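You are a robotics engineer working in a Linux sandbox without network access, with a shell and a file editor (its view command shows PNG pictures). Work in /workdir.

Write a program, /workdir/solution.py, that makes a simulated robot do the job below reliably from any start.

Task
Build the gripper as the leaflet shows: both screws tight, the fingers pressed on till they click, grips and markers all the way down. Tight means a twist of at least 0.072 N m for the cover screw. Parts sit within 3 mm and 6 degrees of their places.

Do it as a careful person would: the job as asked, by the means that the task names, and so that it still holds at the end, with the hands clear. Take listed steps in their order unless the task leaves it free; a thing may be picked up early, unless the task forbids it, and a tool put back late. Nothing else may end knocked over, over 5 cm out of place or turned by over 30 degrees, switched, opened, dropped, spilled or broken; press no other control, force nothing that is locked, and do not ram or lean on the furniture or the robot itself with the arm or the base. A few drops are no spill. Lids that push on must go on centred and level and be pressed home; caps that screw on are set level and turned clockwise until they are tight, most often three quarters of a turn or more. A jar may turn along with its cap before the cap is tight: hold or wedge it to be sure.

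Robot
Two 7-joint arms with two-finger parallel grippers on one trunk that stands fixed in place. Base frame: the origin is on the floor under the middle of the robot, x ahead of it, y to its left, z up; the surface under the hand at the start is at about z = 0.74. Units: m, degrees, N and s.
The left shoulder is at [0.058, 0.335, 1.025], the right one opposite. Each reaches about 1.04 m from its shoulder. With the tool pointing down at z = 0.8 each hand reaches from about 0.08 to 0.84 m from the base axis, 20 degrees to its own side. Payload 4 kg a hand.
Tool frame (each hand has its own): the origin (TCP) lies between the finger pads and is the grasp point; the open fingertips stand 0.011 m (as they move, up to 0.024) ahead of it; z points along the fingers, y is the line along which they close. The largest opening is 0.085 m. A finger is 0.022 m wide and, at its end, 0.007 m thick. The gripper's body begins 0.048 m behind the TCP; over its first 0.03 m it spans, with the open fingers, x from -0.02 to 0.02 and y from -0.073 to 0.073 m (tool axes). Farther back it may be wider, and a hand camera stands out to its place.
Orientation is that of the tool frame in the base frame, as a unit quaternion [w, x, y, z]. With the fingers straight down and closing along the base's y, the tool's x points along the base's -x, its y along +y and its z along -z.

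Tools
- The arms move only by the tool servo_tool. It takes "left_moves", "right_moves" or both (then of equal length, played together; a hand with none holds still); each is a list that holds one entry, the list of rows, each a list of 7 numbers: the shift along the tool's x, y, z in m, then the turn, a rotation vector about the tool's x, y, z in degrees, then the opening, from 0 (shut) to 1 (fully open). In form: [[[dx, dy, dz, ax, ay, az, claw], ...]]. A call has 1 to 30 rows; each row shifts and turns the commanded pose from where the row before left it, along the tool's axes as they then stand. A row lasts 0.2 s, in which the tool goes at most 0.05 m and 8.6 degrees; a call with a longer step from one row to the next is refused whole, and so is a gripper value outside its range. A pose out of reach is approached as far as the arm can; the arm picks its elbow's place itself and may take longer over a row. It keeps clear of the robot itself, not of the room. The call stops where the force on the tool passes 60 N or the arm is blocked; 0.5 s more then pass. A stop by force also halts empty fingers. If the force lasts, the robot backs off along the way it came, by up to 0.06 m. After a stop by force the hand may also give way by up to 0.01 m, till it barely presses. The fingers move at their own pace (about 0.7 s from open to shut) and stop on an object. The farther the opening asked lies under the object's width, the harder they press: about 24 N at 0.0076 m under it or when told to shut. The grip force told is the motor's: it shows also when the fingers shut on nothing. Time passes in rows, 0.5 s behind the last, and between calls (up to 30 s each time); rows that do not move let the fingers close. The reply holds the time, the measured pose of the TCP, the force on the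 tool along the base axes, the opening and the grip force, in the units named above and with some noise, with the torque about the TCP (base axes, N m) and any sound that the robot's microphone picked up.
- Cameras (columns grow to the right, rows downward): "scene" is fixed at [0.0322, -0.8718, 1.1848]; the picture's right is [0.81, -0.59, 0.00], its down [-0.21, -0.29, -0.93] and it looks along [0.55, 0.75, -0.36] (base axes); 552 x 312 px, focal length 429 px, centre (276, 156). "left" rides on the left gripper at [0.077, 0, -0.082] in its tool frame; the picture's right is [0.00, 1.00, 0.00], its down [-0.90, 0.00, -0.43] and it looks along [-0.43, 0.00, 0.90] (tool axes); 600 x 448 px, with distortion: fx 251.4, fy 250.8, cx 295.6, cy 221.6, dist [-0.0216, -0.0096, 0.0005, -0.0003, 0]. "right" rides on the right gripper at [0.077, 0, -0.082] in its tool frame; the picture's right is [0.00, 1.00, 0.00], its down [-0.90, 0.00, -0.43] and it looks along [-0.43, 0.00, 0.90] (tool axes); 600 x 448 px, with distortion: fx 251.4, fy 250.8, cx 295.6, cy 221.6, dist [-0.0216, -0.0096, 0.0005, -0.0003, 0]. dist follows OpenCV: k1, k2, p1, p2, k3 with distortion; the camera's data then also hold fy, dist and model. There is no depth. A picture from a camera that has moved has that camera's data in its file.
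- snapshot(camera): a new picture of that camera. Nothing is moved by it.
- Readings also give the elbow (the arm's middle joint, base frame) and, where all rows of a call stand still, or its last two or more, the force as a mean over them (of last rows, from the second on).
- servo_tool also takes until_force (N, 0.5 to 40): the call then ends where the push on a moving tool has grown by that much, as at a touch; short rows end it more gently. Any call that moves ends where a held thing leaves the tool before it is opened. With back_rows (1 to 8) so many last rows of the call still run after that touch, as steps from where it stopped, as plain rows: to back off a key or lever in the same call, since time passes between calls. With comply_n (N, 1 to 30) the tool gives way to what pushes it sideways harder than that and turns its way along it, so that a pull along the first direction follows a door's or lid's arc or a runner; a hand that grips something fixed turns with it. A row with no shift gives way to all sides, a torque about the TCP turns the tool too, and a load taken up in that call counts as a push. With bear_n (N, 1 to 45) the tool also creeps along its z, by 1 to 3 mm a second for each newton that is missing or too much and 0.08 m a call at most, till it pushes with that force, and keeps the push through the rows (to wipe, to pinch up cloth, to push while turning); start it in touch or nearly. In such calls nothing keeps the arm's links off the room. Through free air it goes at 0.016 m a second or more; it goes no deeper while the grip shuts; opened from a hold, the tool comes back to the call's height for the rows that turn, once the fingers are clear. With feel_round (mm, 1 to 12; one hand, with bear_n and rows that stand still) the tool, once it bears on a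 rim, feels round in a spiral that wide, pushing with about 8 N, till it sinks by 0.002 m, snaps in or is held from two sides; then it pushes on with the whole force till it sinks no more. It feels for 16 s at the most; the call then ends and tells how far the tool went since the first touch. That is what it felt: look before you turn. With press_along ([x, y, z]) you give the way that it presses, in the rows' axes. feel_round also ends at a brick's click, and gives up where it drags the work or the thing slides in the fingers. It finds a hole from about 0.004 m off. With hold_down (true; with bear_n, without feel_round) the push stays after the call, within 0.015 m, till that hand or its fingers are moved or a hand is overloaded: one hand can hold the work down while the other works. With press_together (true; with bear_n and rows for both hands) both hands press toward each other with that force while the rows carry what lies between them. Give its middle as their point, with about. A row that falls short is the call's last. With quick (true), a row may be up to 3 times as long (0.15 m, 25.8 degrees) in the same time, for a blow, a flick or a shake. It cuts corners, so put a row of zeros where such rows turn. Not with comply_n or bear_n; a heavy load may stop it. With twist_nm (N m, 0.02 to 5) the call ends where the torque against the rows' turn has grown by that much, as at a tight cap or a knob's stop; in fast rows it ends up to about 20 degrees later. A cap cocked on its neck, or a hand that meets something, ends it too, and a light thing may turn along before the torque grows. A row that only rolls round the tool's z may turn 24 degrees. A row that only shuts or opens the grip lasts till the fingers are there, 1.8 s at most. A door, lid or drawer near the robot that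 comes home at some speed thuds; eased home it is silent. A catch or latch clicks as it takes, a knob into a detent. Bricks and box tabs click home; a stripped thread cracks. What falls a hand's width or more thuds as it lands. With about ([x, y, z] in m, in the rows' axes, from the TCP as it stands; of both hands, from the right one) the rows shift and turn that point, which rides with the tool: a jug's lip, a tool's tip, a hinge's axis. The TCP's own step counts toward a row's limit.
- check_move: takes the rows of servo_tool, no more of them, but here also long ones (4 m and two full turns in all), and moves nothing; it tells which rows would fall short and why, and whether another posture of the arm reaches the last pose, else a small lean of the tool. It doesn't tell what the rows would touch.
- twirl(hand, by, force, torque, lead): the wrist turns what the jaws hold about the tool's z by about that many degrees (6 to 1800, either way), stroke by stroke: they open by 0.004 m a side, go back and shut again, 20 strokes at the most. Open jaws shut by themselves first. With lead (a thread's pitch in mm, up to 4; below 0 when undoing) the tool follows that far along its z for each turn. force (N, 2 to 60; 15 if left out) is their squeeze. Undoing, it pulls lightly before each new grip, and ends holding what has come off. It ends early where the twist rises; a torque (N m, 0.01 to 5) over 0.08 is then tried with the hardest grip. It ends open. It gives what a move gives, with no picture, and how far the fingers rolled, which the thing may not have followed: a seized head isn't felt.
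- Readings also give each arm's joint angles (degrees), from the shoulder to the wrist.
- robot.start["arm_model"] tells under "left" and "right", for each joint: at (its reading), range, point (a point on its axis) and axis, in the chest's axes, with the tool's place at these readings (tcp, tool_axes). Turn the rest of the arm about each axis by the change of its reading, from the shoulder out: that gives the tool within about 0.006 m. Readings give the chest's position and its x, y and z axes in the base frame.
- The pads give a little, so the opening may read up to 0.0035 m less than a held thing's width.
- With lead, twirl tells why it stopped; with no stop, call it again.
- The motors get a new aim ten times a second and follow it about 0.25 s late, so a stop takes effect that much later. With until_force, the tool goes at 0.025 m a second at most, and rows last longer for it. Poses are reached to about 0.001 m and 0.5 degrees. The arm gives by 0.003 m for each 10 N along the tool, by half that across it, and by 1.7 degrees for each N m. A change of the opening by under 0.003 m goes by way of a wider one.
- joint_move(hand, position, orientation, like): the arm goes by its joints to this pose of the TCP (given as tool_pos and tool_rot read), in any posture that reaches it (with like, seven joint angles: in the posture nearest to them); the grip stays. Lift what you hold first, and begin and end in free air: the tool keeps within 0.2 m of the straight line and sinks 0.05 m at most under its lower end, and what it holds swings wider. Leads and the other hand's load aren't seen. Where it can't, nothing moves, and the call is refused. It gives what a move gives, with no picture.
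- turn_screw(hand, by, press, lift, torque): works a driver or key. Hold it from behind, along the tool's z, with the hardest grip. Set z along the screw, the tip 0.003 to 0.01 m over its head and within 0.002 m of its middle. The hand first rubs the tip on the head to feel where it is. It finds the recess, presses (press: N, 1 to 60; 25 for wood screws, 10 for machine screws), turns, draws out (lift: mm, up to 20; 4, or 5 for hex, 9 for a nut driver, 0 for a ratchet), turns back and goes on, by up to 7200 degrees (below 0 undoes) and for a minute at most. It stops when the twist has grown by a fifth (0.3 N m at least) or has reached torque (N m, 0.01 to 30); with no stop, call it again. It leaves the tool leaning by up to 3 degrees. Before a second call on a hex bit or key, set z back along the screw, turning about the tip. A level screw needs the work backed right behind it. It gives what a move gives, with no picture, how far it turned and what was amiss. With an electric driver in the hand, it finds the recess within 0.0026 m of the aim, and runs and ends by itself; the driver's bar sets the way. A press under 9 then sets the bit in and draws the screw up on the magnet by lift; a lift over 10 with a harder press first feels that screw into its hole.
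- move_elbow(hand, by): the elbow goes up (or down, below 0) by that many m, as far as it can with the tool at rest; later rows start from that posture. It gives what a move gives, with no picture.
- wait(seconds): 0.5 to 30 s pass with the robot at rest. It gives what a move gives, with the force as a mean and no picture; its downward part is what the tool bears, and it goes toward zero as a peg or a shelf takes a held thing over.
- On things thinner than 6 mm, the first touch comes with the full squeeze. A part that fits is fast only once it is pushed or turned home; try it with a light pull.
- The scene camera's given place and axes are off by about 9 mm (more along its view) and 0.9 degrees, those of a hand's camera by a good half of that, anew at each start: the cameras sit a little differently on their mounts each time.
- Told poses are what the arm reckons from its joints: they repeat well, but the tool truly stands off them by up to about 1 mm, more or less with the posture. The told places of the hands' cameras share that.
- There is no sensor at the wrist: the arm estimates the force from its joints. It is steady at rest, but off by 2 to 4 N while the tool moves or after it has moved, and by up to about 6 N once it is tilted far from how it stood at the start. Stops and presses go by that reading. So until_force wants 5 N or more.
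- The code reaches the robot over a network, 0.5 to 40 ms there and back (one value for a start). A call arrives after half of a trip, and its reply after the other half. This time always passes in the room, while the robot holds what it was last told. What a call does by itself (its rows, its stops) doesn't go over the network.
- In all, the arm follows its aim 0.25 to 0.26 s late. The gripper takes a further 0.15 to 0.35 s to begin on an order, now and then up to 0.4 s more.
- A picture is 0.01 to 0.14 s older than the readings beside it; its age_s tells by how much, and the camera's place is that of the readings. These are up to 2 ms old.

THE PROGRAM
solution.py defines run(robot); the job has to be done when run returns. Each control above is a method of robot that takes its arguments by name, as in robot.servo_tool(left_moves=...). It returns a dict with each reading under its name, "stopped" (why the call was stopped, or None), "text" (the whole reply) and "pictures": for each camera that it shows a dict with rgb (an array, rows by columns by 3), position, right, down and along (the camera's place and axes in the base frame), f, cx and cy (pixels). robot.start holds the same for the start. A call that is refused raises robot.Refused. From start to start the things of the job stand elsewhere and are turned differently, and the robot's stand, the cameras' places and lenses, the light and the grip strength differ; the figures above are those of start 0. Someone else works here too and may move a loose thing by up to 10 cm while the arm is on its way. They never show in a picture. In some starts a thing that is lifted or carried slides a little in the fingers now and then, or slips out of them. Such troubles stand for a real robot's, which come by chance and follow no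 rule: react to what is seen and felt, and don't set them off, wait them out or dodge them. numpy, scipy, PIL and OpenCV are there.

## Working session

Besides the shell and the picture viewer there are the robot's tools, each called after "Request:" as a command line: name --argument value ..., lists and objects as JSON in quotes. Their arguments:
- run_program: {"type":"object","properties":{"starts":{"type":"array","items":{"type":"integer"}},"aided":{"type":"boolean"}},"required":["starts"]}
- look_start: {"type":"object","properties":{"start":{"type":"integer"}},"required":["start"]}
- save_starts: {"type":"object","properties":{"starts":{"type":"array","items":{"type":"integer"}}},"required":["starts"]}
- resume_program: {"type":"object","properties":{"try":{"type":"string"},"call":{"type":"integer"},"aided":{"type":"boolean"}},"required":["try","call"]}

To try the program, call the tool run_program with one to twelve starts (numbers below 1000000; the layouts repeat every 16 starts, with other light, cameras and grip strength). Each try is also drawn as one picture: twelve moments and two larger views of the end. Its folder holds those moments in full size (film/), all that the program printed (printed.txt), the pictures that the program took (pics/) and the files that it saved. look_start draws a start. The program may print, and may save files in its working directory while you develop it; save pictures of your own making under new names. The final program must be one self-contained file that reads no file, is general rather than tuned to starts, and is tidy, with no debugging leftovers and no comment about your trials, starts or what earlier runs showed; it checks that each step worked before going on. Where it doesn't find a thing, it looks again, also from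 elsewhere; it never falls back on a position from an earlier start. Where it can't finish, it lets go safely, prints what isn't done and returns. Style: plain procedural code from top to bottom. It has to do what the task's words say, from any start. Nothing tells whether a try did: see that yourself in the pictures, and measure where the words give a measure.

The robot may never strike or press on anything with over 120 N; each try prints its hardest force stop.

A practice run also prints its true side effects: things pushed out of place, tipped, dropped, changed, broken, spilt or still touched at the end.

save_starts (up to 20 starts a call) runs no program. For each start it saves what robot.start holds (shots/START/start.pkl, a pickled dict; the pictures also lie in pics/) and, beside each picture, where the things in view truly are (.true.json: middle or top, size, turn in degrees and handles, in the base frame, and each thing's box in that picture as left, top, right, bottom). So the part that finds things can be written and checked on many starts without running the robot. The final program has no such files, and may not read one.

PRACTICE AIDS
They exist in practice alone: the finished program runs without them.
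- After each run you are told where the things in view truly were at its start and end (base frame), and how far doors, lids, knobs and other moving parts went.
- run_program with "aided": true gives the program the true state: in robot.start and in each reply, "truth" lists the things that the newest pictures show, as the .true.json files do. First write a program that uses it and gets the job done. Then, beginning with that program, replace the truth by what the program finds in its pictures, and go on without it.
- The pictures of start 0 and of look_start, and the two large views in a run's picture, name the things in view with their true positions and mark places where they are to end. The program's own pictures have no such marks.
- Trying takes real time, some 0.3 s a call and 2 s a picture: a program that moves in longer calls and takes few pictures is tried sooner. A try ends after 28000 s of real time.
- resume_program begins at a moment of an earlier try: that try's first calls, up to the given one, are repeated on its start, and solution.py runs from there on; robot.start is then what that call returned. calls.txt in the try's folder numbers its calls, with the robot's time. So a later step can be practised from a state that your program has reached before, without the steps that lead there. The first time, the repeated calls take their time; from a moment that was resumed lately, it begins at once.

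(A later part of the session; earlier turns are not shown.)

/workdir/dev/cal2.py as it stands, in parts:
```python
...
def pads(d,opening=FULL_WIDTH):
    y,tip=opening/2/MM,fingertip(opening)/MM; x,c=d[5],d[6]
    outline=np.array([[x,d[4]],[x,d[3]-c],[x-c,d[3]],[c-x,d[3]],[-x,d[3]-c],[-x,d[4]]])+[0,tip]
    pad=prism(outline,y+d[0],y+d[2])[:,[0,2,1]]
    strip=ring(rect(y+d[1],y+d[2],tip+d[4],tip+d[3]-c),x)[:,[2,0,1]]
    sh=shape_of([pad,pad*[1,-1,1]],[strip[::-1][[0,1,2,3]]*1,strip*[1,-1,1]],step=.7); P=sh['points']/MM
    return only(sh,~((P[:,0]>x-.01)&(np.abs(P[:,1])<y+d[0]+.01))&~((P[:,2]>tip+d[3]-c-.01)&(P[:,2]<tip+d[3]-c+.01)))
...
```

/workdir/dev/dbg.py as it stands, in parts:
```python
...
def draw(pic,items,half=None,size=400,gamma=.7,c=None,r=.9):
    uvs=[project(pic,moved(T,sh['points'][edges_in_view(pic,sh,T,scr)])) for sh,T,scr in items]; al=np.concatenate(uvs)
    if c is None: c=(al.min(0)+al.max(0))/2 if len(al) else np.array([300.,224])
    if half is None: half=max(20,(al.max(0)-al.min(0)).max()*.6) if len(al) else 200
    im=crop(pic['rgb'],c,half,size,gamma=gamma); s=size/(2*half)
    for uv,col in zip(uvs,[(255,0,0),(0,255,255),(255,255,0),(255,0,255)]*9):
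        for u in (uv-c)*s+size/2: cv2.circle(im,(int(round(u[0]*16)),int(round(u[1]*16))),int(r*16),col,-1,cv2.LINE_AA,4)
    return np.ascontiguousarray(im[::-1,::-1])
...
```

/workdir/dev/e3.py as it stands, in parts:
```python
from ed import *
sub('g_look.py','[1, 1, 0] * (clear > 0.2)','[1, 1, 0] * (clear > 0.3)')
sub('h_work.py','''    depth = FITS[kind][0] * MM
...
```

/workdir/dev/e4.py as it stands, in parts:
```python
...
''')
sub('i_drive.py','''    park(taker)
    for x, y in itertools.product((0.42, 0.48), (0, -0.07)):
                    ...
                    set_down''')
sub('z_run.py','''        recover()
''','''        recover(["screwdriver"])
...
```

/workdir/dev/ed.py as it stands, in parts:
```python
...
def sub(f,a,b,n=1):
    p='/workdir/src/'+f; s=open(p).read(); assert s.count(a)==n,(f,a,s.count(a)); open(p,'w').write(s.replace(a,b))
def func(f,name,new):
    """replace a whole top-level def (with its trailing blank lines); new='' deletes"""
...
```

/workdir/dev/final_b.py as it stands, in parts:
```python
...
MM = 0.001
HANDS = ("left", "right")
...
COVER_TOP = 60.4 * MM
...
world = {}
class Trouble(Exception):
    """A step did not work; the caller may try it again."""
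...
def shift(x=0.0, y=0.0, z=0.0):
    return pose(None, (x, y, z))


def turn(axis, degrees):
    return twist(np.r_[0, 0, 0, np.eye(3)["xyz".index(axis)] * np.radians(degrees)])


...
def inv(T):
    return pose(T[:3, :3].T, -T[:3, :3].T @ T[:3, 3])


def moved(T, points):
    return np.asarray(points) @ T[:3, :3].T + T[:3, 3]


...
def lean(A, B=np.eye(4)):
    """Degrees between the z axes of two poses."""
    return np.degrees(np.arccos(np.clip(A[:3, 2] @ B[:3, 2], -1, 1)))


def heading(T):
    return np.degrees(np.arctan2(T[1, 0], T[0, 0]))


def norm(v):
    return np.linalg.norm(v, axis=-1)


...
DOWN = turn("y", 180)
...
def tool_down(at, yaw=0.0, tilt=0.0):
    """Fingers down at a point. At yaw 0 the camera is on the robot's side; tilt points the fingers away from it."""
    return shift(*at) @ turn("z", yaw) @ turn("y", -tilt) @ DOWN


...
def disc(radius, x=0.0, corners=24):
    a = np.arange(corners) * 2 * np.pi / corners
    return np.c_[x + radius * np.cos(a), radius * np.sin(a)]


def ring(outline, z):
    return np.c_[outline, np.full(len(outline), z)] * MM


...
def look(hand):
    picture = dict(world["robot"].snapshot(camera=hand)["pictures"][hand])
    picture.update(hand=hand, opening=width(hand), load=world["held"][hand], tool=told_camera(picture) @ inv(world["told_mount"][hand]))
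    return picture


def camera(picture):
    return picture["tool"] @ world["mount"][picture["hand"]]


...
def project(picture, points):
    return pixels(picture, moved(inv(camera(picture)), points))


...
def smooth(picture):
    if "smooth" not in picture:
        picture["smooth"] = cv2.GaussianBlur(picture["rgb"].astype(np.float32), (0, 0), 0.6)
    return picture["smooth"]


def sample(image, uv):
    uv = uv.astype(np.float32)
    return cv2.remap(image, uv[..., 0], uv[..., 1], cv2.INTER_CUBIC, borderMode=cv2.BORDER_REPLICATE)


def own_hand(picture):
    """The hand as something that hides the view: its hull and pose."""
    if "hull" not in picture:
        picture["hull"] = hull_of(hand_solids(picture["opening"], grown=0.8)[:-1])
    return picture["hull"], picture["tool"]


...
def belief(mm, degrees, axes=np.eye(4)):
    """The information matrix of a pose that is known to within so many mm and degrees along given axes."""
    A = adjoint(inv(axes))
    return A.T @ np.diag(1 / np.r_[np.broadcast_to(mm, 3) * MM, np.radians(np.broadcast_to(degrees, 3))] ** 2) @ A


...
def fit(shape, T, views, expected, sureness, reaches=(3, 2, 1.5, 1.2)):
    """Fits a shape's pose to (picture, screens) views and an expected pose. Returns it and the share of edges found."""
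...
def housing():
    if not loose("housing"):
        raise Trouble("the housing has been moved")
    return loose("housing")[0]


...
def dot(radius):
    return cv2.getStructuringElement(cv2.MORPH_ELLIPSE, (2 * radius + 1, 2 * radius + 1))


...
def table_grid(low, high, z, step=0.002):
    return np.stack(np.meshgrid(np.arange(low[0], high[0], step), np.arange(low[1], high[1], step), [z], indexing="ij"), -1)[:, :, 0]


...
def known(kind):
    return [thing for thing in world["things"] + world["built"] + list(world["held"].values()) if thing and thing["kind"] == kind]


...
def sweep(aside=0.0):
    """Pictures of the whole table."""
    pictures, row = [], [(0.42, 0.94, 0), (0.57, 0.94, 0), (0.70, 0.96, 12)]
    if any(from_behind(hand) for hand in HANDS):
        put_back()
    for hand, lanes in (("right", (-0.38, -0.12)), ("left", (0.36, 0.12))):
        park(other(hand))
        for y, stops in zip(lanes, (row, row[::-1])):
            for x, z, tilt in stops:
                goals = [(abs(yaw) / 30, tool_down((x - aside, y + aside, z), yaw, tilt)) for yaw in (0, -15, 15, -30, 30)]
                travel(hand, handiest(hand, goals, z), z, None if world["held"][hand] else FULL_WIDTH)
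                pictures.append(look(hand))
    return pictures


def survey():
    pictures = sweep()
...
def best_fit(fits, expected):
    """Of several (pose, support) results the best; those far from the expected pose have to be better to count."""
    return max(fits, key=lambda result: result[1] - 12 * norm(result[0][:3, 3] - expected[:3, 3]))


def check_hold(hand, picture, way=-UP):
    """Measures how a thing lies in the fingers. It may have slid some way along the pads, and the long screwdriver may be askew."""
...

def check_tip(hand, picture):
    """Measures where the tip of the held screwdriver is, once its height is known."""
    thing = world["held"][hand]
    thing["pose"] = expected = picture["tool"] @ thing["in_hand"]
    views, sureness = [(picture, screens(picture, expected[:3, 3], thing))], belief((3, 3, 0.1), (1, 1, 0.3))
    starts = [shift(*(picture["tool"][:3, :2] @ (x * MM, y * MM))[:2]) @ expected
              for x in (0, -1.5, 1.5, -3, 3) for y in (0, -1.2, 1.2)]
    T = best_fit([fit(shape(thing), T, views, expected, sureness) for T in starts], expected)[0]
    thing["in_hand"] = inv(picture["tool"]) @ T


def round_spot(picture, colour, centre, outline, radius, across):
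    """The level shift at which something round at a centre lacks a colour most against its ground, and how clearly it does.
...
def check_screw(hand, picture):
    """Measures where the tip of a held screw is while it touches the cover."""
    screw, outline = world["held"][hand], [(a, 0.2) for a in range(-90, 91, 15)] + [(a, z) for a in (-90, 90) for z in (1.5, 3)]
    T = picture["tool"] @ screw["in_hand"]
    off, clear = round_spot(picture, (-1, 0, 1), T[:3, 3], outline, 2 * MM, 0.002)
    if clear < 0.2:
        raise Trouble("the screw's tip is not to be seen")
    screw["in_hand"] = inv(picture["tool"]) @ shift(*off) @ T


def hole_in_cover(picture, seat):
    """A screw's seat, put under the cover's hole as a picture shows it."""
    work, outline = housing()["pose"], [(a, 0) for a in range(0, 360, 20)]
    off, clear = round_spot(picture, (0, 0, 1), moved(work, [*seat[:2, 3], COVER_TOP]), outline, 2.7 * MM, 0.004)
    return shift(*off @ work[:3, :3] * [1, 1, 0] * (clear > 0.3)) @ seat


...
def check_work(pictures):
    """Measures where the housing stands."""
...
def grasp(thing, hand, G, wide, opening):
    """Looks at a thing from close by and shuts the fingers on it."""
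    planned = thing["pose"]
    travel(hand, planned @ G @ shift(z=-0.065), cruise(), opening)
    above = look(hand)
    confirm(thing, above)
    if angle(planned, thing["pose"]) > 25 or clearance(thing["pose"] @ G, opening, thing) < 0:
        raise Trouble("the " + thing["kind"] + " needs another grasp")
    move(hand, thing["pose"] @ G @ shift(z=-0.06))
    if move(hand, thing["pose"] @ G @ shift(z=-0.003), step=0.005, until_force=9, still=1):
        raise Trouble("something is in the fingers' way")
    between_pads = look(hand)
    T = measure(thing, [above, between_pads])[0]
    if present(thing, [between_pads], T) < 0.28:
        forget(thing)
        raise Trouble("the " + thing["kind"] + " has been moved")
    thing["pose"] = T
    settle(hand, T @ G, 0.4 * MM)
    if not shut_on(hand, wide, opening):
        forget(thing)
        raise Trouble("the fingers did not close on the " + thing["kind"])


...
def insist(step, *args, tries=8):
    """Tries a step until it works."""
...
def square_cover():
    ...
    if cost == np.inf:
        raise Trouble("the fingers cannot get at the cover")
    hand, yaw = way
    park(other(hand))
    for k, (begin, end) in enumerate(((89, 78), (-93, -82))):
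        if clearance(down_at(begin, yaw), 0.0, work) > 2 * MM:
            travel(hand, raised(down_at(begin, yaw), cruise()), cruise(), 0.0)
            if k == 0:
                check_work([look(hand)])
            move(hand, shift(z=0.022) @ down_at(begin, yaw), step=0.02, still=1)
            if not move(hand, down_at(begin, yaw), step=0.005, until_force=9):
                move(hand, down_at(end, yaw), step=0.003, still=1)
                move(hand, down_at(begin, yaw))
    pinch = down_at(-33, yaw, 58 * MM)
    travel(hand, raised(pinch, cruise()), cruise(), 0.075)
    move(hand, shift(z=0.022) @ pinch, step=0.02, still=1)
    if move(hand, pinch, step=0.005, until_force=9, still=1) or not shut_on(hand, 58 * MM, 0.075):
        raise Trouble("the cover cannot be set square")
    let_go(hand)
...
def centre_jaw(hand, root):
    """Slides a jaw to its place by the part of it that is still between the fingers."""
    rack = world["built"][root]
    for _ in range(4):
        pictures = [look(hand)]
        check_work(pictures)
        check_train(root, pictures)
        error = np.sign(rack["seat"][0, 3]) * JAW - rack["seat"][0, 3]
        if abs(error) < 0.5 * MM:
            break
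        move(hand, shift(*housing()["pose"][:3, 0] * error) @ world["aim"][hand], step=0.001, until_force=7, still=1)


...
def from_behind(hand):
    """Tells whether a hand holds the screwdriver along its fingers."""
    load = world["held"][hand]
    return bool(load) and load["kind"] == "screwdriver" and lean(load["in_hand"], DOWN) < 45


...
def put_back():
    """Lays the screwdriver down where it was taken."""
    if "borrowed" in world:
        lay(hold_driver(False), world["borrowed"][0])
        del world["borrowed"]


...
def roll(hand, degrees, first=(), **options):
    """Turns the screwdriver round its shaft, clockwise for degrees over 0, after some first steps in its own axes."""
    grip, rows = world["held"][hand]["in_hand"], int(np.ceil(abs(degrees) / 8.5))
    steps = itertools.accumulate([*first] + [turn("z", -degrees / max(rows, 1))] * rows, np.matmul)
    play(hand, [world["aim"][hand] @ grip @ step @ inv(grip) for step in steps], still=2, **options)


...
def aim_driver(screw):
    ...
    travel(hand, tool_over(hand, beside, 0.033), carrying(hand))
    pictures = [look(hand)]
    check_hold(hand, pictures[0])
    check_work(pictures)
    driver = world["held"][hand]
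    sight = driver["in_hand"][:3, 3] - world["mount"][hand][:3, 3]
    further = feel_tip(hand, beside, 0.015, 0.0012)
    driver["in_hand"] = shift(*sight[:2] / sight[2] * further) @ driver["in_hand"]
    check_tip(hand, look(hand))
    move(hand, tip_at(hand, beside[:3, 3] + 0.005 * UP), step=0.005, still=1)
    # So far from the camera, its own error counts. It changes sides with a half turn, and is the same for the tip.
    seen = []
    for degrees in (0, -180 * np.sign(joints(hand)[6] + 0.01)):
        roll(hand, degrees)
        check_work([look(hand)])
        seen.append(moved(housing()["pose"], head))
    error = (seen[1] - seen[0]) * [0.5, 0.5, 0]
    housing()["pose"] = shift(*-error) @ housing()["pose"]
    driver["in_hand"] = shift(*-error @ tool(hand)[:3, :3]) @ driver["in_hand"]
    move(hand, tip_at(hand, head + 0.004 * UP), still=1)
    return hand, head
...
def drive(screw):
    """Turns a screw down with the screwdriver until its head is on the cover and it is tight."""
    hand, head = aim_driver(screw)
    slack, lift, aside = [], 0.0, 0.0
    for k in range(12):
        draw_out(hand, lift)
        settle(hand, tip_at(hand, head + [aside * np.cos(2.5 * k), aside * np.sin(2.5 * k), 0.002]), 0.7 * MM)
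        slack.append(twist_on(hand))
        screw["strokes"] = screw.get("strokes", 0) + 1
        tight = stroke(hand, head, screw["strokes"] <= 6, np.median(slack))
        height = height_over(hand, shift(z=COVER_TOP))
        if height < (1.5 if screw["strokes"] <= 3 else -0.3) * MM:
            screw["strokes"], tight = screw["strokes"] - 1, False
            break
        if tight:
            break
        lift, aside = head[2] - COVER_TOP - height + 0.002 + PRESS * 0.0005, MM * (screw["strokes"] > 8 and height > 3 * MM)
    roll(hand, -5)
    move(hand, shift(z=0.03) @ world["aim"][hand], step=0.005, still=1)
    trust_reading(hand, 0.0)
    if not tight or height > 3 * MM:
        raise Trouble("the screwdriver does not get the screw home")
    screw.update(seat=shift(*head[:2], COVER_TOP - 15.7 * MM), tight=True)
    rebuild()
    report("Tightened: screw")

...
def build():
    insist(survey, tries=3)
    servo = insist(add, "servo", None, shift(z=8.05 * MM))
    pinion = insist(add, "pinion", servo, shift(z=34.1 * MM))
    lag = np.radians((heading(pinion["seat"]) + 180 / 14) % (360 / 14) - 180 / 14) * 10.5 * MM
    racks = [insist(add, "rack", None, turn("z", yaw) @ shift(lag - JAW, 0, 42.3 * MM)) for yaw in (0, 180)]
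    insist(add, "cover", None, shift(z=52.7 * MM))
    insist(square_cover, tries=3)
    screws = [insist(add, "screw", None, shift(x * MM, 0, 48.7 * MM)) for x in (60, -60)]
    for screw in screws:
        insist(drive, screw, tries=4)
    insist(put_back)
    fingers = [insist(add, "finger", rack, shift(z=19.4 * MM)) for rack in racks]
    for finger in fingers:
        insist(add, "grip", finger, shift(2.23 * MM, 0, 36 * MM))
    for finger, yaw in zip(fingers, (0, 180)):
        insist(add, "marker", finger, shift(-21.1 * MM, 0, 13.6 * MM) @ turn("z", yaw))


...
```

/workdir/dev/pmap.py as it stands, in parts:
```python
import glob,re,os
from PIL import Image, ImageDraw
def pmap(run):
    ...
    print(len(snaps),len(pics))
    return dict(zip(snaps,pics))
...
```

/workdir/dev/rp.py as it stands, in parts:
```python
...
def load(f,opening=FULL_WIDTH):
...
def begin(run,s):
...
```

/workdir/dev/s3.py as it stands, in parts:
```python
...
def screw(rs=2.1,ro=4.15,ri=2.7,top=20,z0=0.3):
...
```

```bash
cd /workdir/dev; cat > t_tip2.py <<'E'
from rp import *
run,s=sys.argv[1],int(sys.argv[2])
m,_=begin(run,s); ns=list(m); tiles=[]
J={n:json.load(open(m[n][:-4]+'.json')) for n in ns}
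OUT=[(a,4) for a in range(-90,91,30)]+[(a,z) for a in(-90,90) for z in(10,16,22)]
sh=world['shapes']['screwdriver']
def hold(p,E):
    exp=p['tool']@E; pads=p['tool']@shift(z=.02); views=[(p,[own_hand(p)])]
    starts=[pads@turn('x',a)@turn('y',b)@inv(pads)@exp for a in np.arange(-3,3.1,1) for b in np.arange(-4.5,4.6,1.5)]
    T,sup=best_fit([fit(sh,T,views,T,belief((1.5,.5,2),(2,2,.5),inv(exp)@pads)) for T in starts],exp)
    return inv(p['tool'])@T,sup
for i,(a,b) in enumerate(zip(ns,ns[1:])):
    if b-a==2 and 1.06<J[a]['position'][2]<1.095 and abs(J[a]['position'][2]-J[b]['position'][2])<.003 and np.dot(J[a]['right'],J[b]['right'])<-.95:
        p,q=load(m[a],.029),load(m[b],.029); A,B=p['tool'],q['tool']; h=p['hand']
        c=(A[:3,3]+B[:3,3])/2; c[2]=.7385+.0687+.005
        E=inv(A)@shift(*c)@turn('z',heading(A)+90)
        if (s,a)==(48,479): E,sup=hold(load(m[473],.029),prev); print('hold',E[:3,3]*1e3,sup,lean(E,DOWN))
        H,sup=hold(load(m[ns[i-2]],.029),inv(tool_down((0,0,E[2,3]),heading(inv(E))+0)) if 0 else E)
        prev=E; res=[]
        for x in (p,q):
            off,clear=round_spot(x,(-1,0,1),(x['tool']@E)[:3,3],OUT,2.4*MM,.004); res.append((clear,off@x['tool'][:3,:3],x))
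        print(run,a,'tip',(E[:3,3]*1e3).round(1),'hold',((H-E)[:3,3]*1e3).round(1),[(round(float(c),2),(o[:2]*1e3).round(1).tolist()) for c,o,_ in res],flush=True)
        c,o,x=max(res,key=lambda r:r[0]); cc=project(x,(x['tool']@E)[:3,3])+[0,4]
        tiles.append(np.vstack([draw(x,[(sh,x['tool']@X,[])],size=300,half=14,c=cc,r=1) for X in (E,shift(*o)@E)]))
cv2.imwrite(f'../v/tip{s}.png',np.hstack(tiles)[...,::-1])
E
(timeout 80 python t_tip2.py 055_start48 48; timeout 60 python t_tip2.py 053_start32 32) > /tmp/t1.txt 2>&1 & (timeout 80 python t_tip2.py 055_start49 49;  timeout 60 python t_tip2.py 053_start33 33) > /tmp/t2.txt 2>&1; wait; cat /tmp/t1.txt /tmp/t2.txt; python -c "
import cv2,numpy as np
r=lambda s:cv2.imread(f'/workdir/v/tip{s}.png')
cv2.imwrite('/workdir/v/tips.png',np.vstack([np.hstack([r(48),r(32)]),np.hstack([r(49),r(33)])]))"
```

```text
86 86
055_start48 342 tip [  3.9  -4.8 187. ] hold [ 1.   0.2 -0.7] [(0.36, [-3.5, -0.6]), (0.48, [-3.5, 2.5])]
hold [  1.18 -10.76 186.63] 0.4059548 3.7981975055836257
055_start48 479 tip [  1.2 -10.8 186.6] hold [ 0.3 -0.1 -0.1] [(0.09, [-4.0, 4.5]), (0.31, [-4.1, 4.2])]
055_start48 505 tip [  7.2 -15.3 185.5] hold [-1.8  3.  -0.5] [(0.42, [0.9, 1.9]), (0.63, [-0.1, 0.9])]
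186 186
053_start32 315 tip [  3.1  -4.5 189.2] hold [ 0.  -0.  -1.5] [(0.26, [-3.4, -1.6]), (0.39, [-3.0, 0.7])]
053_start32 408 tip [  4.2  -1.3 189.4] hold [-1.3  0.   1. ] [(0.4, [-1.9, -1.1]), (0.28, [-1.2, -2.8])]
184 184
055_start49 468 tip [ -1.   -3.4 186.1] hold [-0.   0.6  0.6] [(0.28, [-2.0, 1.0]), (0.32, [-1.2, -0.7])]
055_start49 558 tip [ -0.1  -2.1 186.5] hold [ 0.6  0.3 -0.7] [(0.06, [0.3, -0.0]), (0.39, [-3.3, 0.5])]
055_start49 646 tip [  1.6  -2.  190.9] hold [ 1.   0.5 -1.3] [(0.26, [-4.5, -1.7]), (0.29, [-2.7, 1.0])]
378 378
053_start33 351 tip [  4.2   0.6 186.4] hold [ 2.7 -1.4 -1.3] [(0.31, [-2.3, -2.4]), (0.41, [-2.1, 0.2])]
053_start33 441 tip [  7.6   0.7 185.5] hold [ 0.1 -2.7 -1.2] [(0.39, [-3.7, -0.9]), (0.92, [-3.7, 3.3])]
```

View /workdir/v/tips.png

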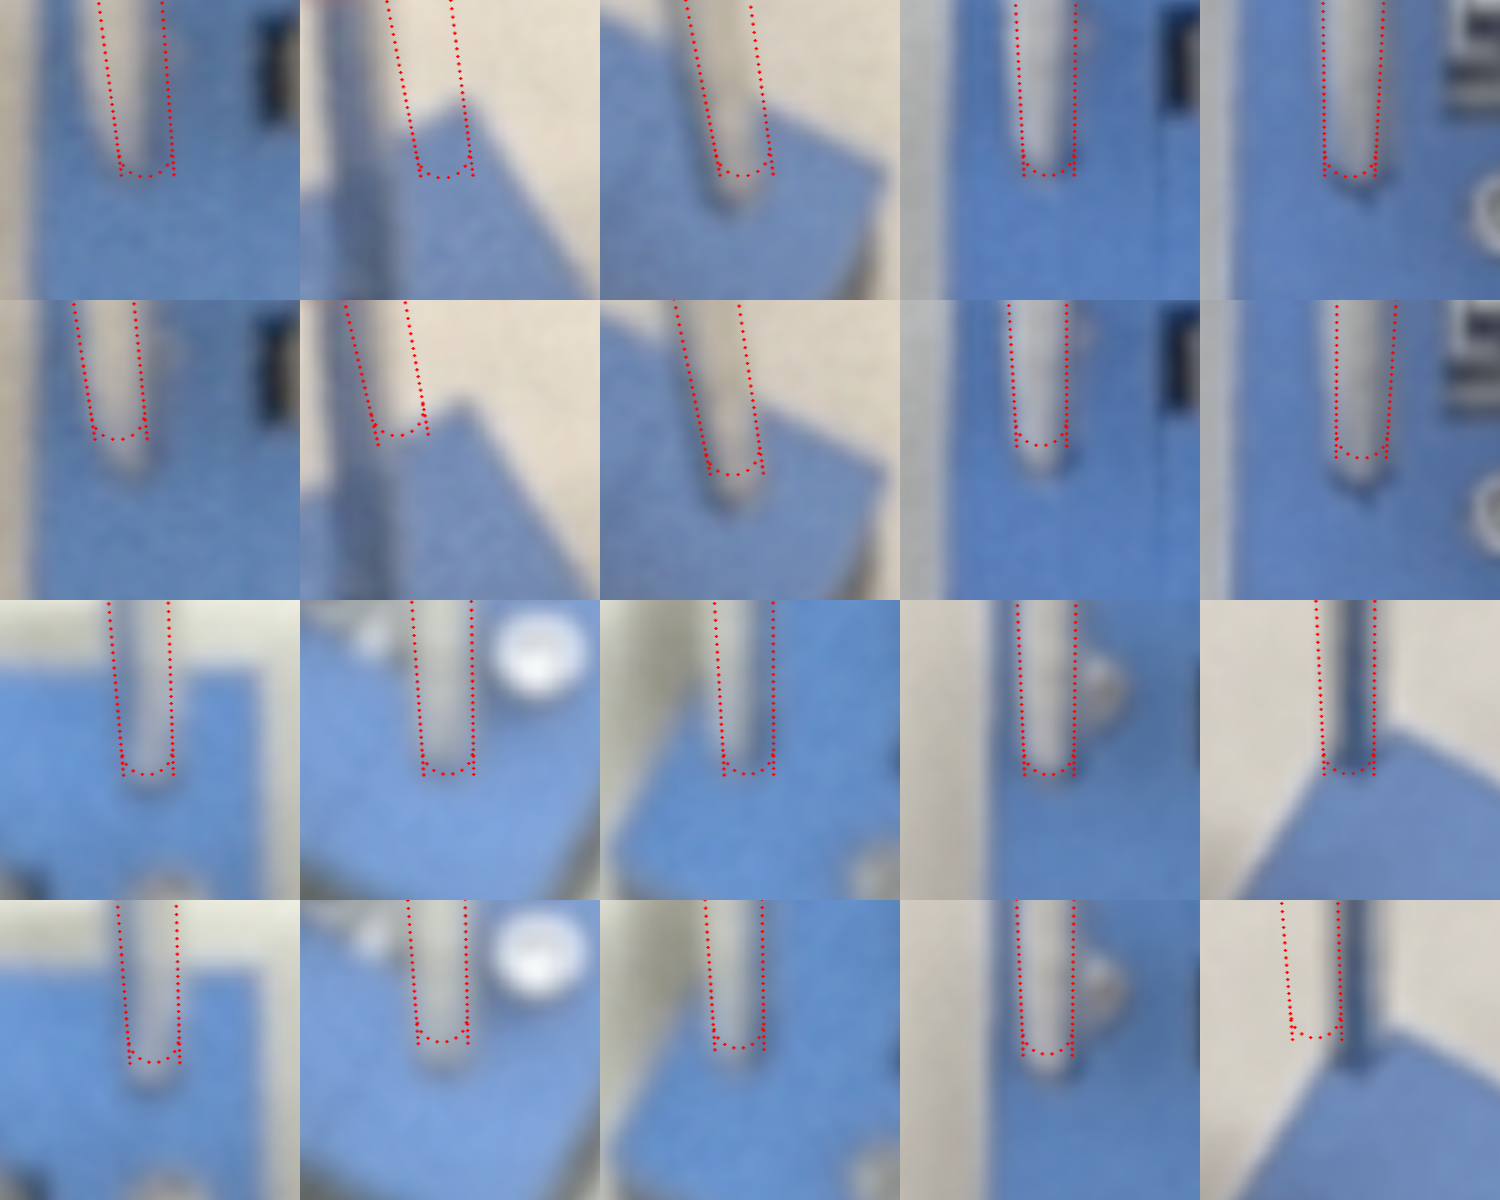

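```bash
cd /workdir/dev; cat > t_tip3.py <<'E'
from rp import *
run,s=sys.argv[1],int(sys.argv[2])
m,_=begin(run,s); ns=list(m); tiles=[]
J={n:json.load(open(m[n][:-4]+'.json')) for n in ns}
OUT=[(a,5) for a in range(-90,91,20)]+[(a,z) for a in(-90,90) for z in(10,15,20)]
sh=world['shapes']['screwdriver']
def hold(p,E,show=False):
    exp=p['tool']@E; pads=p['tool']@shift(z=.02); views=[(p,[own_hand(p)])]
    starts=[pads@turn('x',a)@turn('y',b)@inv(pads)@exp for a in np.arange(-3,3.1,1) for b in np.arange(-4.5,4.6,1.5)]
    fits=[fit(sh,T,views,T,belief((1.5,.5,2),(2,2,.5),inv(exp)@pads)) for T in starts]
    print('    ',sorted({(round(float(s),2),*np.round((inv(p['tool'])@T)[:3,3]*1e3).tolist()) for T,s in fits},reverse=True)[:5])
    T,sup=max(fits,key=lambda r:r[1]-3*norm(r[0][:3,3]-exp[:3,3]))
    return inv(p['tool'])@T,sup
def spot(pictures,E):
    p=pictures[-1]; tip=(p['tool']@E)[:3,3]; ground=project(p,tip+ring(disc(6.5),0)[None])
    image=-np.mean([(norm(smooth(x)-np.median(sample(smooth(x),ground)[0],0))/30).clip(max=1) for x in pictures],0).astype(np.float32)
    sight=camera(p)[:3,3]-tip; axes=turn('z',np.degrees(np.arctan2(sight[1],sight[0])))
    shifts=moved(axes,table_grid((-.0045,-.004),(.0045,.004),0,.0001).reshape(-1,1,3))
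    outer,inner=(sample(image,project(p,tip+shifts+[moved(axes@turn('z',a),(r,0,z*MM)) for a,z in OUT])) for r in (.0039,.0019))
    k=(outer-inner).mean(1).argmax(); return shifts[k,0]@p['tool'][:3,:3],(outer-inner)[k].mean(),image
for i,(a,b) in enumerate(zip(ns,ns[1:])):
    if b-a==2 and 1.06<J[a]['position'][2]<1.095 and abs(J[a]['position'][2]-J[b]['position'][2])<.003 and np.dot(J[a]['right'],J[b]['right'])<-.95:
        p,q=load(m[a],.029),load(m[b],.029); A,B=p['tool'],q['tool']; h=p['hand']
        c=(A[:3,3]+B[:3,3])/2; c[2]=.7385+.0687+.005
        E=inv(A)@shift(*c)@turn('z',heading(A)+90)
        H,sup=hold(load(m[ns[i-2]],.029),prev if (s,a) in((48,479),) else E)
        if (s,a)==(48,479): E=H
        prev=E
        o,c,image=spot([load(m[ns[i-1]],.029),p,q],E)
        print(run,a,'tip',(E[:3,3]*1e3).round(1),'hold',((H-E)[:3,3]*1e3).round(1),'spot',(o*1e3).round(1),round(float(c),2),flush=True)
        cc=project(q,(B@E)[:3,3])+[0,4]; x=dict(q,rgb=np.repeat((255+image*255).astype(np.uint8)[...,None],3,2))
        tiles.append(np.vstack([draw(y,[(sh,B@X,[])],size=300,half=14,c=cc,r=1) for y,X in ((x,shift(*o)@E),(p if 0 else q,shift(*o)@E))]))
cv2.imwrite(f'../v/tip{s}.png',np.hstack(tiles)[...,::-1])
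E
(timeout 80 python t_tip3.py 055_start48 48; timeout 60 python t_tip3.py 053_start32 32) > /tmp/t1.txt 2>&1 & (timeout 80 python t_tip3.py 055_start49 49;  timeout 60 python t_tip3.py 053_start33 33) > /tmp/t2.txt 2>&1; wait; cat /tmp/t1.txt /tmp/t2.txt; python -c "
import cv2,numpy as np
r=lambda s:cv2.imread(f'/workdir/v/tip{s}.png')
cv2.imwrite('/workdir/v/tips.png',np.vstack([np.hstack([r(48),r(32)]),np.hstack([r(49),r(33)])]))"
```

```text
86 86
     [(0.55, 5.0, -5.0, 186.0), (0.53, 3.0, -5.0, 188.0), (0.53, 2.0, -5.0, 187.0), (0.43, 9.0, -5.0, 187.0), (0.43, 1.0, -4.0, 187.0)]
055_start48 342 tip [  3.9  -4.8 187. ] hold [ 1.   0.2 -0.7] spot [-1.2  1.3  0.1] 0.57
     [(0.44, 15.0, -4.0, 186.0), (0.43, 15.0, -4.0, 186.0), (0.41, 16.0, -4.0, 186.0), (0.41, 1.0, -11.0, 187.0), (0.4, 14.0, -4.0, 186.0)]
055_start48 479 tip [ 14.5  -3.5 186.4] hold [0. 0. 0.] spot [-0.8  0.6  0. ] 0.28
     [(0.51, 5.0, -12.0, 185.0), (0.46, 6.0, -12.0, 185.0), (0.45, 8.0, -14.0, 185.0), (0.45, 5.0, -11.0, 185.0), (0.44, 6.0, -11.0, 185.0)]
055_start48 505 tip [  7.2 -15.3 185.5] hold [-1.8  3.  -0.5] spot [1.3 1.4 0.1] 0.5
186 186
     [(0.55, 4.0, -4.0, 188.0), (0.55, 3.0, -4.0, 188.0), (0.51, 8.0, -5.0, 188.0), (0.51, -2.0, -6.0, 188.0), (0.5, 2.0, -6.0, 188.0)]
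053_start32 315 tip [  3.1  -4.5 189.2] hold [ 0.  -0.  -1.5] spot [-1.3  0.1  0. ] 0.56
     [(0.61, 3.0, -1.0, 190.0), (0.59, 0.0, -1.0, 190.0), (0.58, -2.0, -1.0, 189.0), (0.55, 5.0, -1.0, 190.0), (0.54, -4.0, -1.0, 190.0)]
053_start32 408 tip [  4.2  -1.3 189.4] hold [-1.3  0.   1. ] spot [ 0.1 -1.  -0. ] 0.49
184 184
     [(0.52, -1.0, -3.0, 187.0), (0.49, -3.0, -2.0, 185.0), (0.48, -1.0, -3.0, 187.0), (0.47, 1.0, -3.0, 186.0), (0.47, -10.0, -2.0, 184.0)]
055_start49 468 tip [ -1.   -3.4 186.1] hold [-0.   0.6  0.6] spot [ 0.7 -0.5 -0. ] 0.65
     [(0.44, -3.0, -4.0, 186.0), (0.43, 1.0, -2.0, 186.0), (0.43, -2.0, -2.0, 185.0), (0.42, -2.0, -3.0, 185.0), (0.41, 0.0, -2.0, 186.0)]
055_start49 558 tip [ -0.1  -2.1 186.5] hold [-2.8 -1.6 -0.5] spot [-1.1  0.1  0. ] 0.53
     [(0.61, 3.0, -2.0, 190.0), (0.59, 2.0, -1.0, 190.0), (0.56, 2.0, -1.0, 189.0), (0.54, 0.0, -1.0, 189.0), (0.52, 6.0, -2.0, 190.0)]
055_start49 646 tip [  1.6  -2.  190.9] hold [ 1.   0.5 -1.3] spot [-1.5  0.7  0. ] 0.45
378 378
     [(0.48, 7.0, -1.0, 185.0), (0.45, 6.0, -1.0, 186.0), (0.44, 9.0, -1.0, 185.0), (0.41, 6.0, -4.0, 186.0), (0.41, 2.0, -1.0, 186.0)]
053_start33 351 tip [  4.2   0.6 186.4] hold [ 2.7 -1.4 -1.3] spot [-0.8 -0.7  0. ] 0.48
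     [(0.38, 8.0, -2.0, 184.0), (0.34, 7.0, -1.0, 184.0), (0.34, 6.0, -1.0, 184.0), (0.33, 10.0, -2.0, 185.0), (0.33, 6.0, -2.0, 185.0)]
053_start33 441 tip [  7.6   0.7 185.5] hold [ 0.1 -2.7 -1.2] spot [-1.8 -0.6  0.1] 0.45
```

View /workdir/v/tips.png

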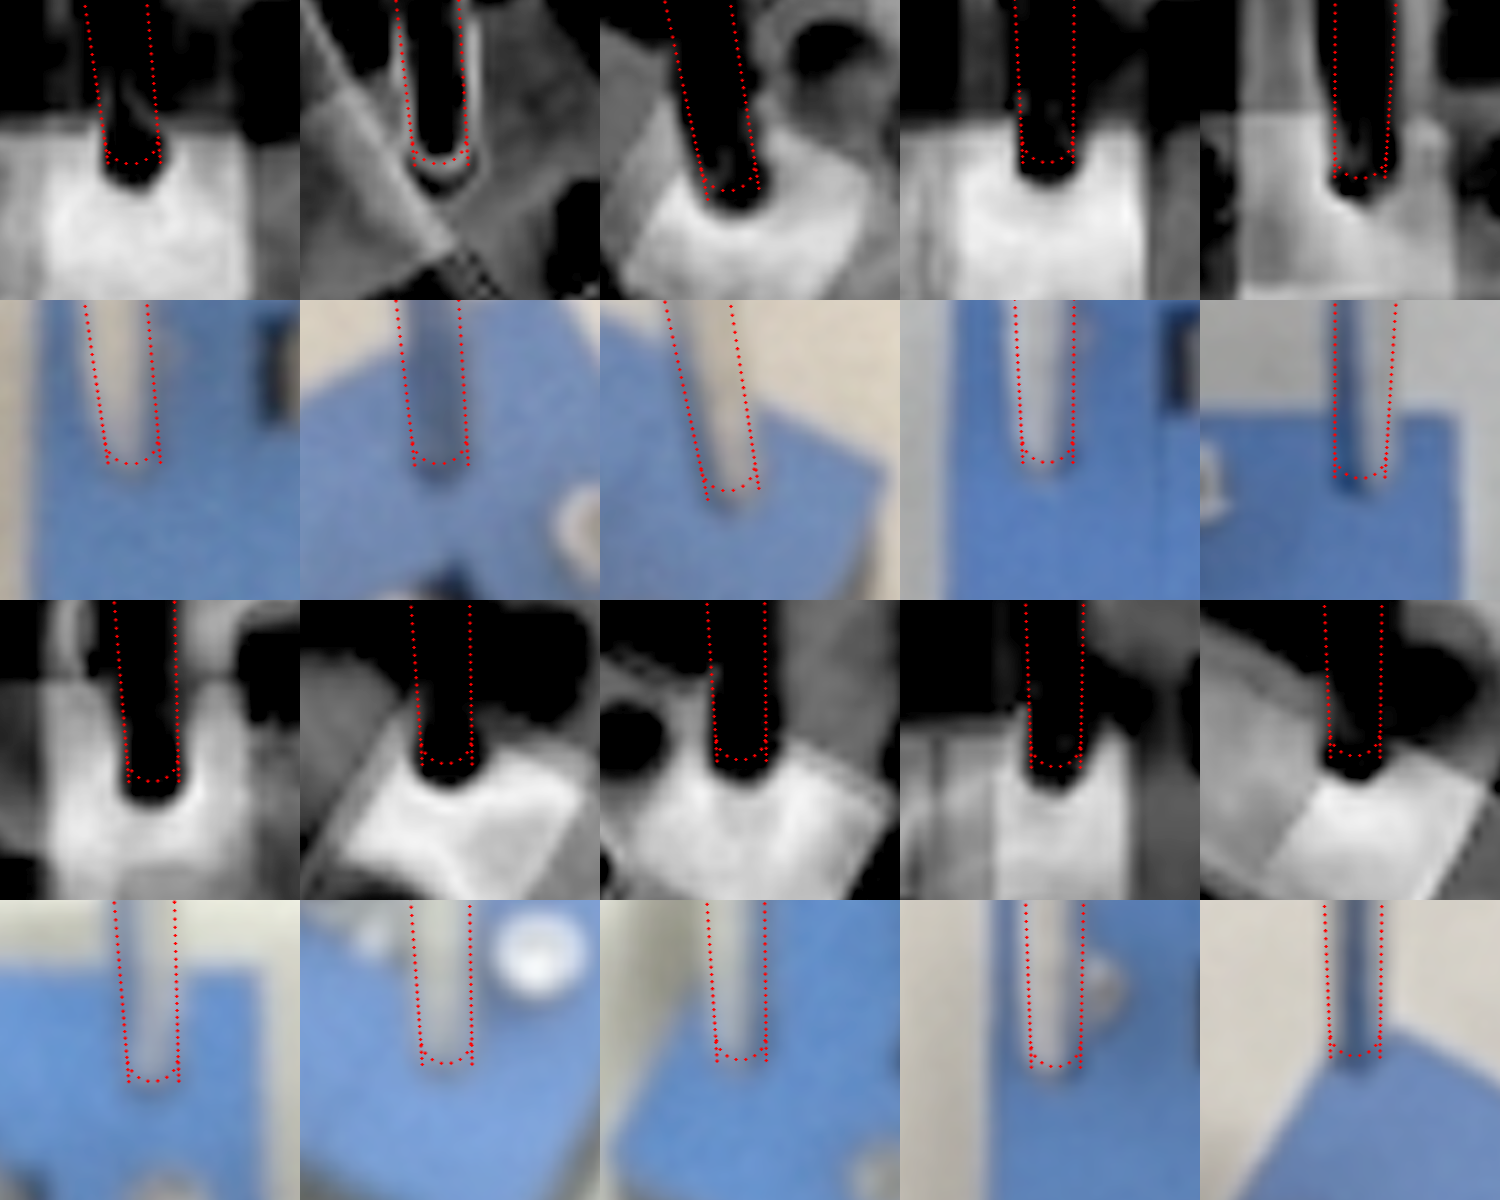

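```bash
cd /workdir/dev; cp -r ../src src_055; python - <<'E'
from ed import *
func('g_look.py','check_tip','')
func('g_look.py','round_spot','''
def round_spot(picture, image, centre, outline, radius, spans):
    """The level shift at which something round at a centre is darkest against its ground in an image, and how clearly it is.

    The outline is a list of (degrees from the camera's side, height in mm); spans limit the shift to that side and across."""
    sight = camera(picture)[:3, 3] - centre
    axes = turn("z", np.degrees(np.arctan2(sight[1], sight[0])))
    shifts = moved(axes, table_grid(np.negative(spans), spans, 0, 0.0001).reshape(-1, 1, 3))
    outer, inner = (sample(image, project(picture, centre + shifts + [moved(axes @ turn("z", a), (r, 0, z * MM)) for a, z in outline]))
                    for r in (radius + 0.7 * MM, radius - 0.7 * MM))
    best = (outer - inner).mean(1).argmax()
    return shifts[best, 0], 1 - inner[best].mean() / max(outer[best].mean(), 20)


def check_tip(hand, pictures):
    """Measures where the tip of the held screwdriver is, once its height is known.

    The shaft mirrors what is round it, so several pictures tell together where something else than the cover shows."""
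    driver, picture, pads = world["held"][hand], pictures[-1], shift(z=0.02)
    tip = (picture["tool"] @ driver["in_hand"])[:3, 3]
    ground = project(picture, tip + ring(disc(6.5), 0)[None])
    unlike = [norm(image - np.median(sample(image, ground)[0], 0)) / 30 for image in map(smooth, pictures)]
    outline = [(a, 8) for a in range(-90, 91, 20)] + [(a, z) for a in (-90, 90) for z in (12, 16, 20)]
    off, clear = round_spot(picture, np.float32(100 - 100 * np.minimum(unlike, 1).mean(0)), tip, outline, 2.9 * MM, (0.006, 0.005))
    if clear < 0.4:
        raise Trouble("the screwdriver's tip is not to be seen")
    x, y, _ = np.degrees(off @ picture["tool"][:3, :3] / (driver["in_hand"] - pads)[2, 3])
    driver["in_hand"] = pads @ turn("y", x) @ turn("x", -y) @ inv(pads) @ driver["in_hand"]
''')
sub('g_look.py','round_spot(picture, (-1, 0, 1), T[:3, 3], outline, 2 * MM, 0.002)','round_spot(picture, smooth(picture) @ np.float32([-1, 0, 1]), T[:3, 3], outline, 2 * MM, (0.0045, 0.002))')
sub('g_look.py','''    off, clear = round_spot(picture, (0, 0, 1), moved(work, [*seat[:2, 3], COVER_TOP]), outline, 2.7 * MM, 0.004)''','''    blue = smooth(picture) @ np.float32([0, 0, 1])
    off, clear = round_spot(picture, blue, moved(work, [*seat[:2, 3], COVER_TOP]), outline, 2.7 * MM, (0.0045, 0.004))''')
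sub('i_drive.py','''    pictures = [look(hand)]
    check_hold(hand, pictures[0])
    check_work(pictures)
''','''    above = look(hand)
    check_hold(hand, above)
    check_work([above])
''')
sub('i_drive.py','''    check_tip(hand, look(hand))
''','''    pictures, seen = [look(hand)], []
''')
sub('i_drive.py','''    seen = []
    for degrees''','''    for degrees''')
sub('i_drive.py','''        check_work([look(hand)])
        seen.append(moved(housing()["pose"], head))
''','''        pictures.append(look(hand))
        check_work(pictures[-1:])
        seen.append(moved(housing()["pose"], head))
    check_tip(hand, pictures)
''')
sub('i_drive.py','''    """Turns a screw down with the screwdriver until its head is on the cover and it is tight."""
''','''    """Turns a screw down until its head is on the cover and it is tight. After a miss the screwdriver is taken afresh."""
    if "strokes" in screw and any(from_behind(hand) for hand in HANDS):
        put_back()
    screw.setdefault("strokes", 0)
''')
sub('i_drive.py','''screw["strokes"] = screw.get("strokes", 0) + 1''','''screw["strokes"] += 1''')
sub('i_drive.py','''MM * (screw["strokes"] > 8 and height > 3 * MM)''','''MM * (k > 7 and height > 3 * MM)''')
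sub('z_run.py','insist(drive, screw, tries=4)','insist(drive, screw, tries=6)')
E
cd ..; python build.py; cd dev; cat > t_tip4.py <<'E'
from rp import *
import final_b as old
for run,s in zip(sys.argv[1::2],map(int,sys.argv[2::2])):
  m,_=begin(run,s); ns=list(m)
  J={n:json.load(open(m[n][:-4]+'.json')) for n in ns}
  for i,(a,b) in enumerate(zip(ns,ns[1:])):
    if b-a==2 and 1.06<J[a]['position'][2]<1.095 and abs(J[a]['position'][2]-J[b]['position'][2])<.003 and np.dot(J[a]['right'],J[b]['right'])<-.95:
        p,q,t=load(m[a],.029),load(m[b],.029),load(m[ns[i-1]],.029); A,B=p['tool'],q['tool']; h=p['hand']
        c=(A[:3,3]+B[:3,3])/2; c[2]=.7385+.0687+.005
        E=inv(A)@shift(*c)@turn('z',heading(A)+90); out=[]
        _rs=sol.round_spot
        def rs(*a):
            r=_rs(*a); out.append('c%.2f'%r[1]); return r
        sol.round_spot=rs
        for d in ((0,0),(3.5,2.5),(-3.5,-2.5),(3.5,-2.5),(-3.5,2.5)):
            world['held'][h]=dict(kind='screwdriver',in_hand=shift(d[0]*MM,d[1]*MM)@E)
            try: check_tip(h,[t,p,q]); out.append(str(((world['held'][h]['in_hand']-E)[:2,3]*1e3).round(1)))
            except Trouble: out.append('none')
        sol.round_spot=_rs; world['held'][h]=None
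        print(s,a,' '.join(out),flush=True)
E
(timeout 60 python t_tip4.py 055_start48 48 053_start32 32 055_start49 49 053_start33 33) > /tmp/t1.txt 2>&1 & timeout 50 python fake.py 2 2>&1 | tail -2; wait; cat /tmp/t1.txt; sed -n '/^def aim_driver/,/^def turned/p' ../solution.py; grep -n "^def table_grid" -A5 ../solution.py
```

```text
2092 lines
  851 s  Fitted: marker
2 14s sim 851 q[  2.  80. -19.]|q[-11.  53.  -1.]
86 86
48 342 c0.85 [-0.3  1.2] c0.88 [-0.7  1.2] c0.80 [-0.6  1.2] c0.90 [-0.7  1.2] c0.83 [-0.4  1.2]
48 479 c0.53 [3.5 4.6] c0.87 [9.9 5.5] c0.25 none c0.16 none c0.82 [2.9 5.6]
48 505 c0.76 [2.2 1.3] c0.79 [2.3 1.5] c0.68 [1.2 0.7] c0.78 [2.1 1.3] c0.76 [1.7 1. ]
186 186
32 315 c0.92 [-0.6  0.2] c0.93 [-0.8  0.2] c0.92 [-0.9  0.3] c0.90 [-0.8  0.2] c0.87 [-0.6  0.2]
32 408 c0.83 [ 0.6 -0.7] c0.89 [ 0.4 -0.4] c0.81 [ 0.8 -1.5] c0.83 [ 1.  -1.6] c0.88 [ 0.5 -0.4]
184 184
49 468 c0.88 [ 1.5 -0.5] c0.82 [ 1.3 -0.5] c0.88 [ 0.7 -0.4] c0.74 [ 1.2 -0.6] c0.79 [ 0.4 -0.5]
49 558 c0.88 [-0.3  0.2] c0.89 [-0.5  0.1] c0.84 [-0.8 -0. ] c0.87 [-0.3  0.2] c0.88 [-0.4  0.3]
49 646 c0.86 [-0.7  0.9] c0.83 [-0.6  1. ] c0.80 [-0.3  0.7] c0.84 [-0.7  1. ] c0.83 [-1.4  0.8]
378 378
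33 351 c0.83 [ 0.1 -0.7] c0.89 [-0.3 -0.9] c0.76 [ 0.2 -0.5] c0.89 [-0.1 -0.8] c0.79 [ 0.5 -0.6]
33 441 c0.92 [-1.  -0.6] c0.90 [-0.9 -0.3] c0.76 [-1.2 -0.7] c0.89 [-1.1 -0.2] c0.80 [-0.9 -0.7]
def aim_driver(screw):
    """Brings the screwdriver over a screw's head, and measures both. Returns the hand and the top of the head."""
    hand = hold_driver(True)
    place_housing()
    park(other(hand))
    head = screw["seat"][:3, 3] + 20 * MM * UP
    spots = [shift(*head) @ shift(y=0.016) @ turn("z", yaw) for yaw in range(0, 360, 30)]
    beside = cheapest((route(hand, tool_over(hand, spot, 0.033), carrying(hand), tool(other(hand)))[0], spot) for spot in spots)[1]
    travel(hand, tool_over(hand, beside, 0.033), carrying(hand))
    above = look(hand)
    check_hold(hand, above)
    check_work([above])
    driver = world["held"][hand]
    sight = driver["in_hand"][:3, 3] - world["mount"][hand][:3, 3]
    further = feel_tip(hand, beside, 0.015, 0.0012)
    driver["in_hand"] = shift(*sight[:2] / sight[2] * further) @ driver["in_hand"]
    pictures, seen = [look(hand)], []
    move(hand, tip_at(hand, beside[:3, 3] + 0.005 * UP), step=0.005, still=1)
    # So far from the camera, its own error counts. It changes sides with a half turn, and is the same for the tip.
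    for degrees in (0, -180 * np.sign(joints(hand)[6] + 0.01)):
        roll(hand, degrees)
        pictures.append(look(hand))
        check_work(pictures[-1:])
        seen.append(moved(housing()["pose"], head))
    check_tip(hand, pictures)
    error = (seen[1] - seen[0]) * [0.5, 0.5, 0]
    housing()["pose"] = shift(*-error) @ housing()["pose"]
    driver["in_hand"] = shift(*-error @ tool(hand)[:3, :3]) @ driver["in_hand"]
    move(hand, tip_at(hand, head + 0.004 * UP), still=1)
    return hand, head


def turned_along(hand, head):
865:def table_grid(low, high, z, step=0.002):
866-    return np.stack(np.meshgrid(np.arange(low[0], high[0], step), np.arange(low[1], high[1], step), [z], indexing="ij"), -1)[:, :, 0]
867-
868-
869-def best_views(maps, spot, most=4):
870-    """The pictures that show a spot best."""
```

```bash
cd /workdir; wc -l solution.py; python -c "import ast;ast.parse(open('solution.py').read());print('ok')"; ls; ls dev | head -80
```

```text
2091 solution.py
ok
build.py
dev
pics
runs
shots
solution.py
src
start0
v
__pycache__
base.py
cal0.pkl
cal1.pkl
cal1.py
cal10.pkl
cal11.pkl
cal12.pkl
cal13.pkl
cal14.pkl
cal15.pkl
cal2.pkl
cal2.py
cal3.pkl
cal3.py
cal4.pkl
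cal5.pkl
cal6.pkl
cal7.pkl
cal8.pkl
cal9.pkl
cases.pkl
dbg.py
drv.py
e1.py
e2.py
e3.py
e4.py
ed.py
f1.txt
f_handle_old.py
fake.py
final_a.py
final_b.py
found0.pkl
found1.pkl
found10.pkl
found11.pkl
found12.pkl
found13.pkl
found14.pkl
found15.pkl
found2.pkl
found3.pkl
found4.pkl
found5.pkl
found6.pkl
found7.pkl
found8.pkl
found9.pkl
geo.py
gm.py
h_base.py
h_driver_exp.py
h_proto.py
h_res.py
h_survey.py
h_x1.py
ih.py
k1.py
kin.py
lay.py
lg.sh
lib0.py
m1.py
m2.py
m3.py
m4.py
m5.py
meas.py
o1.txt
o2.txt
ov.py
pl1.py
pl2.py
pl3.py
pl4.py
pmap.py
ref.pkl
res.txt
```

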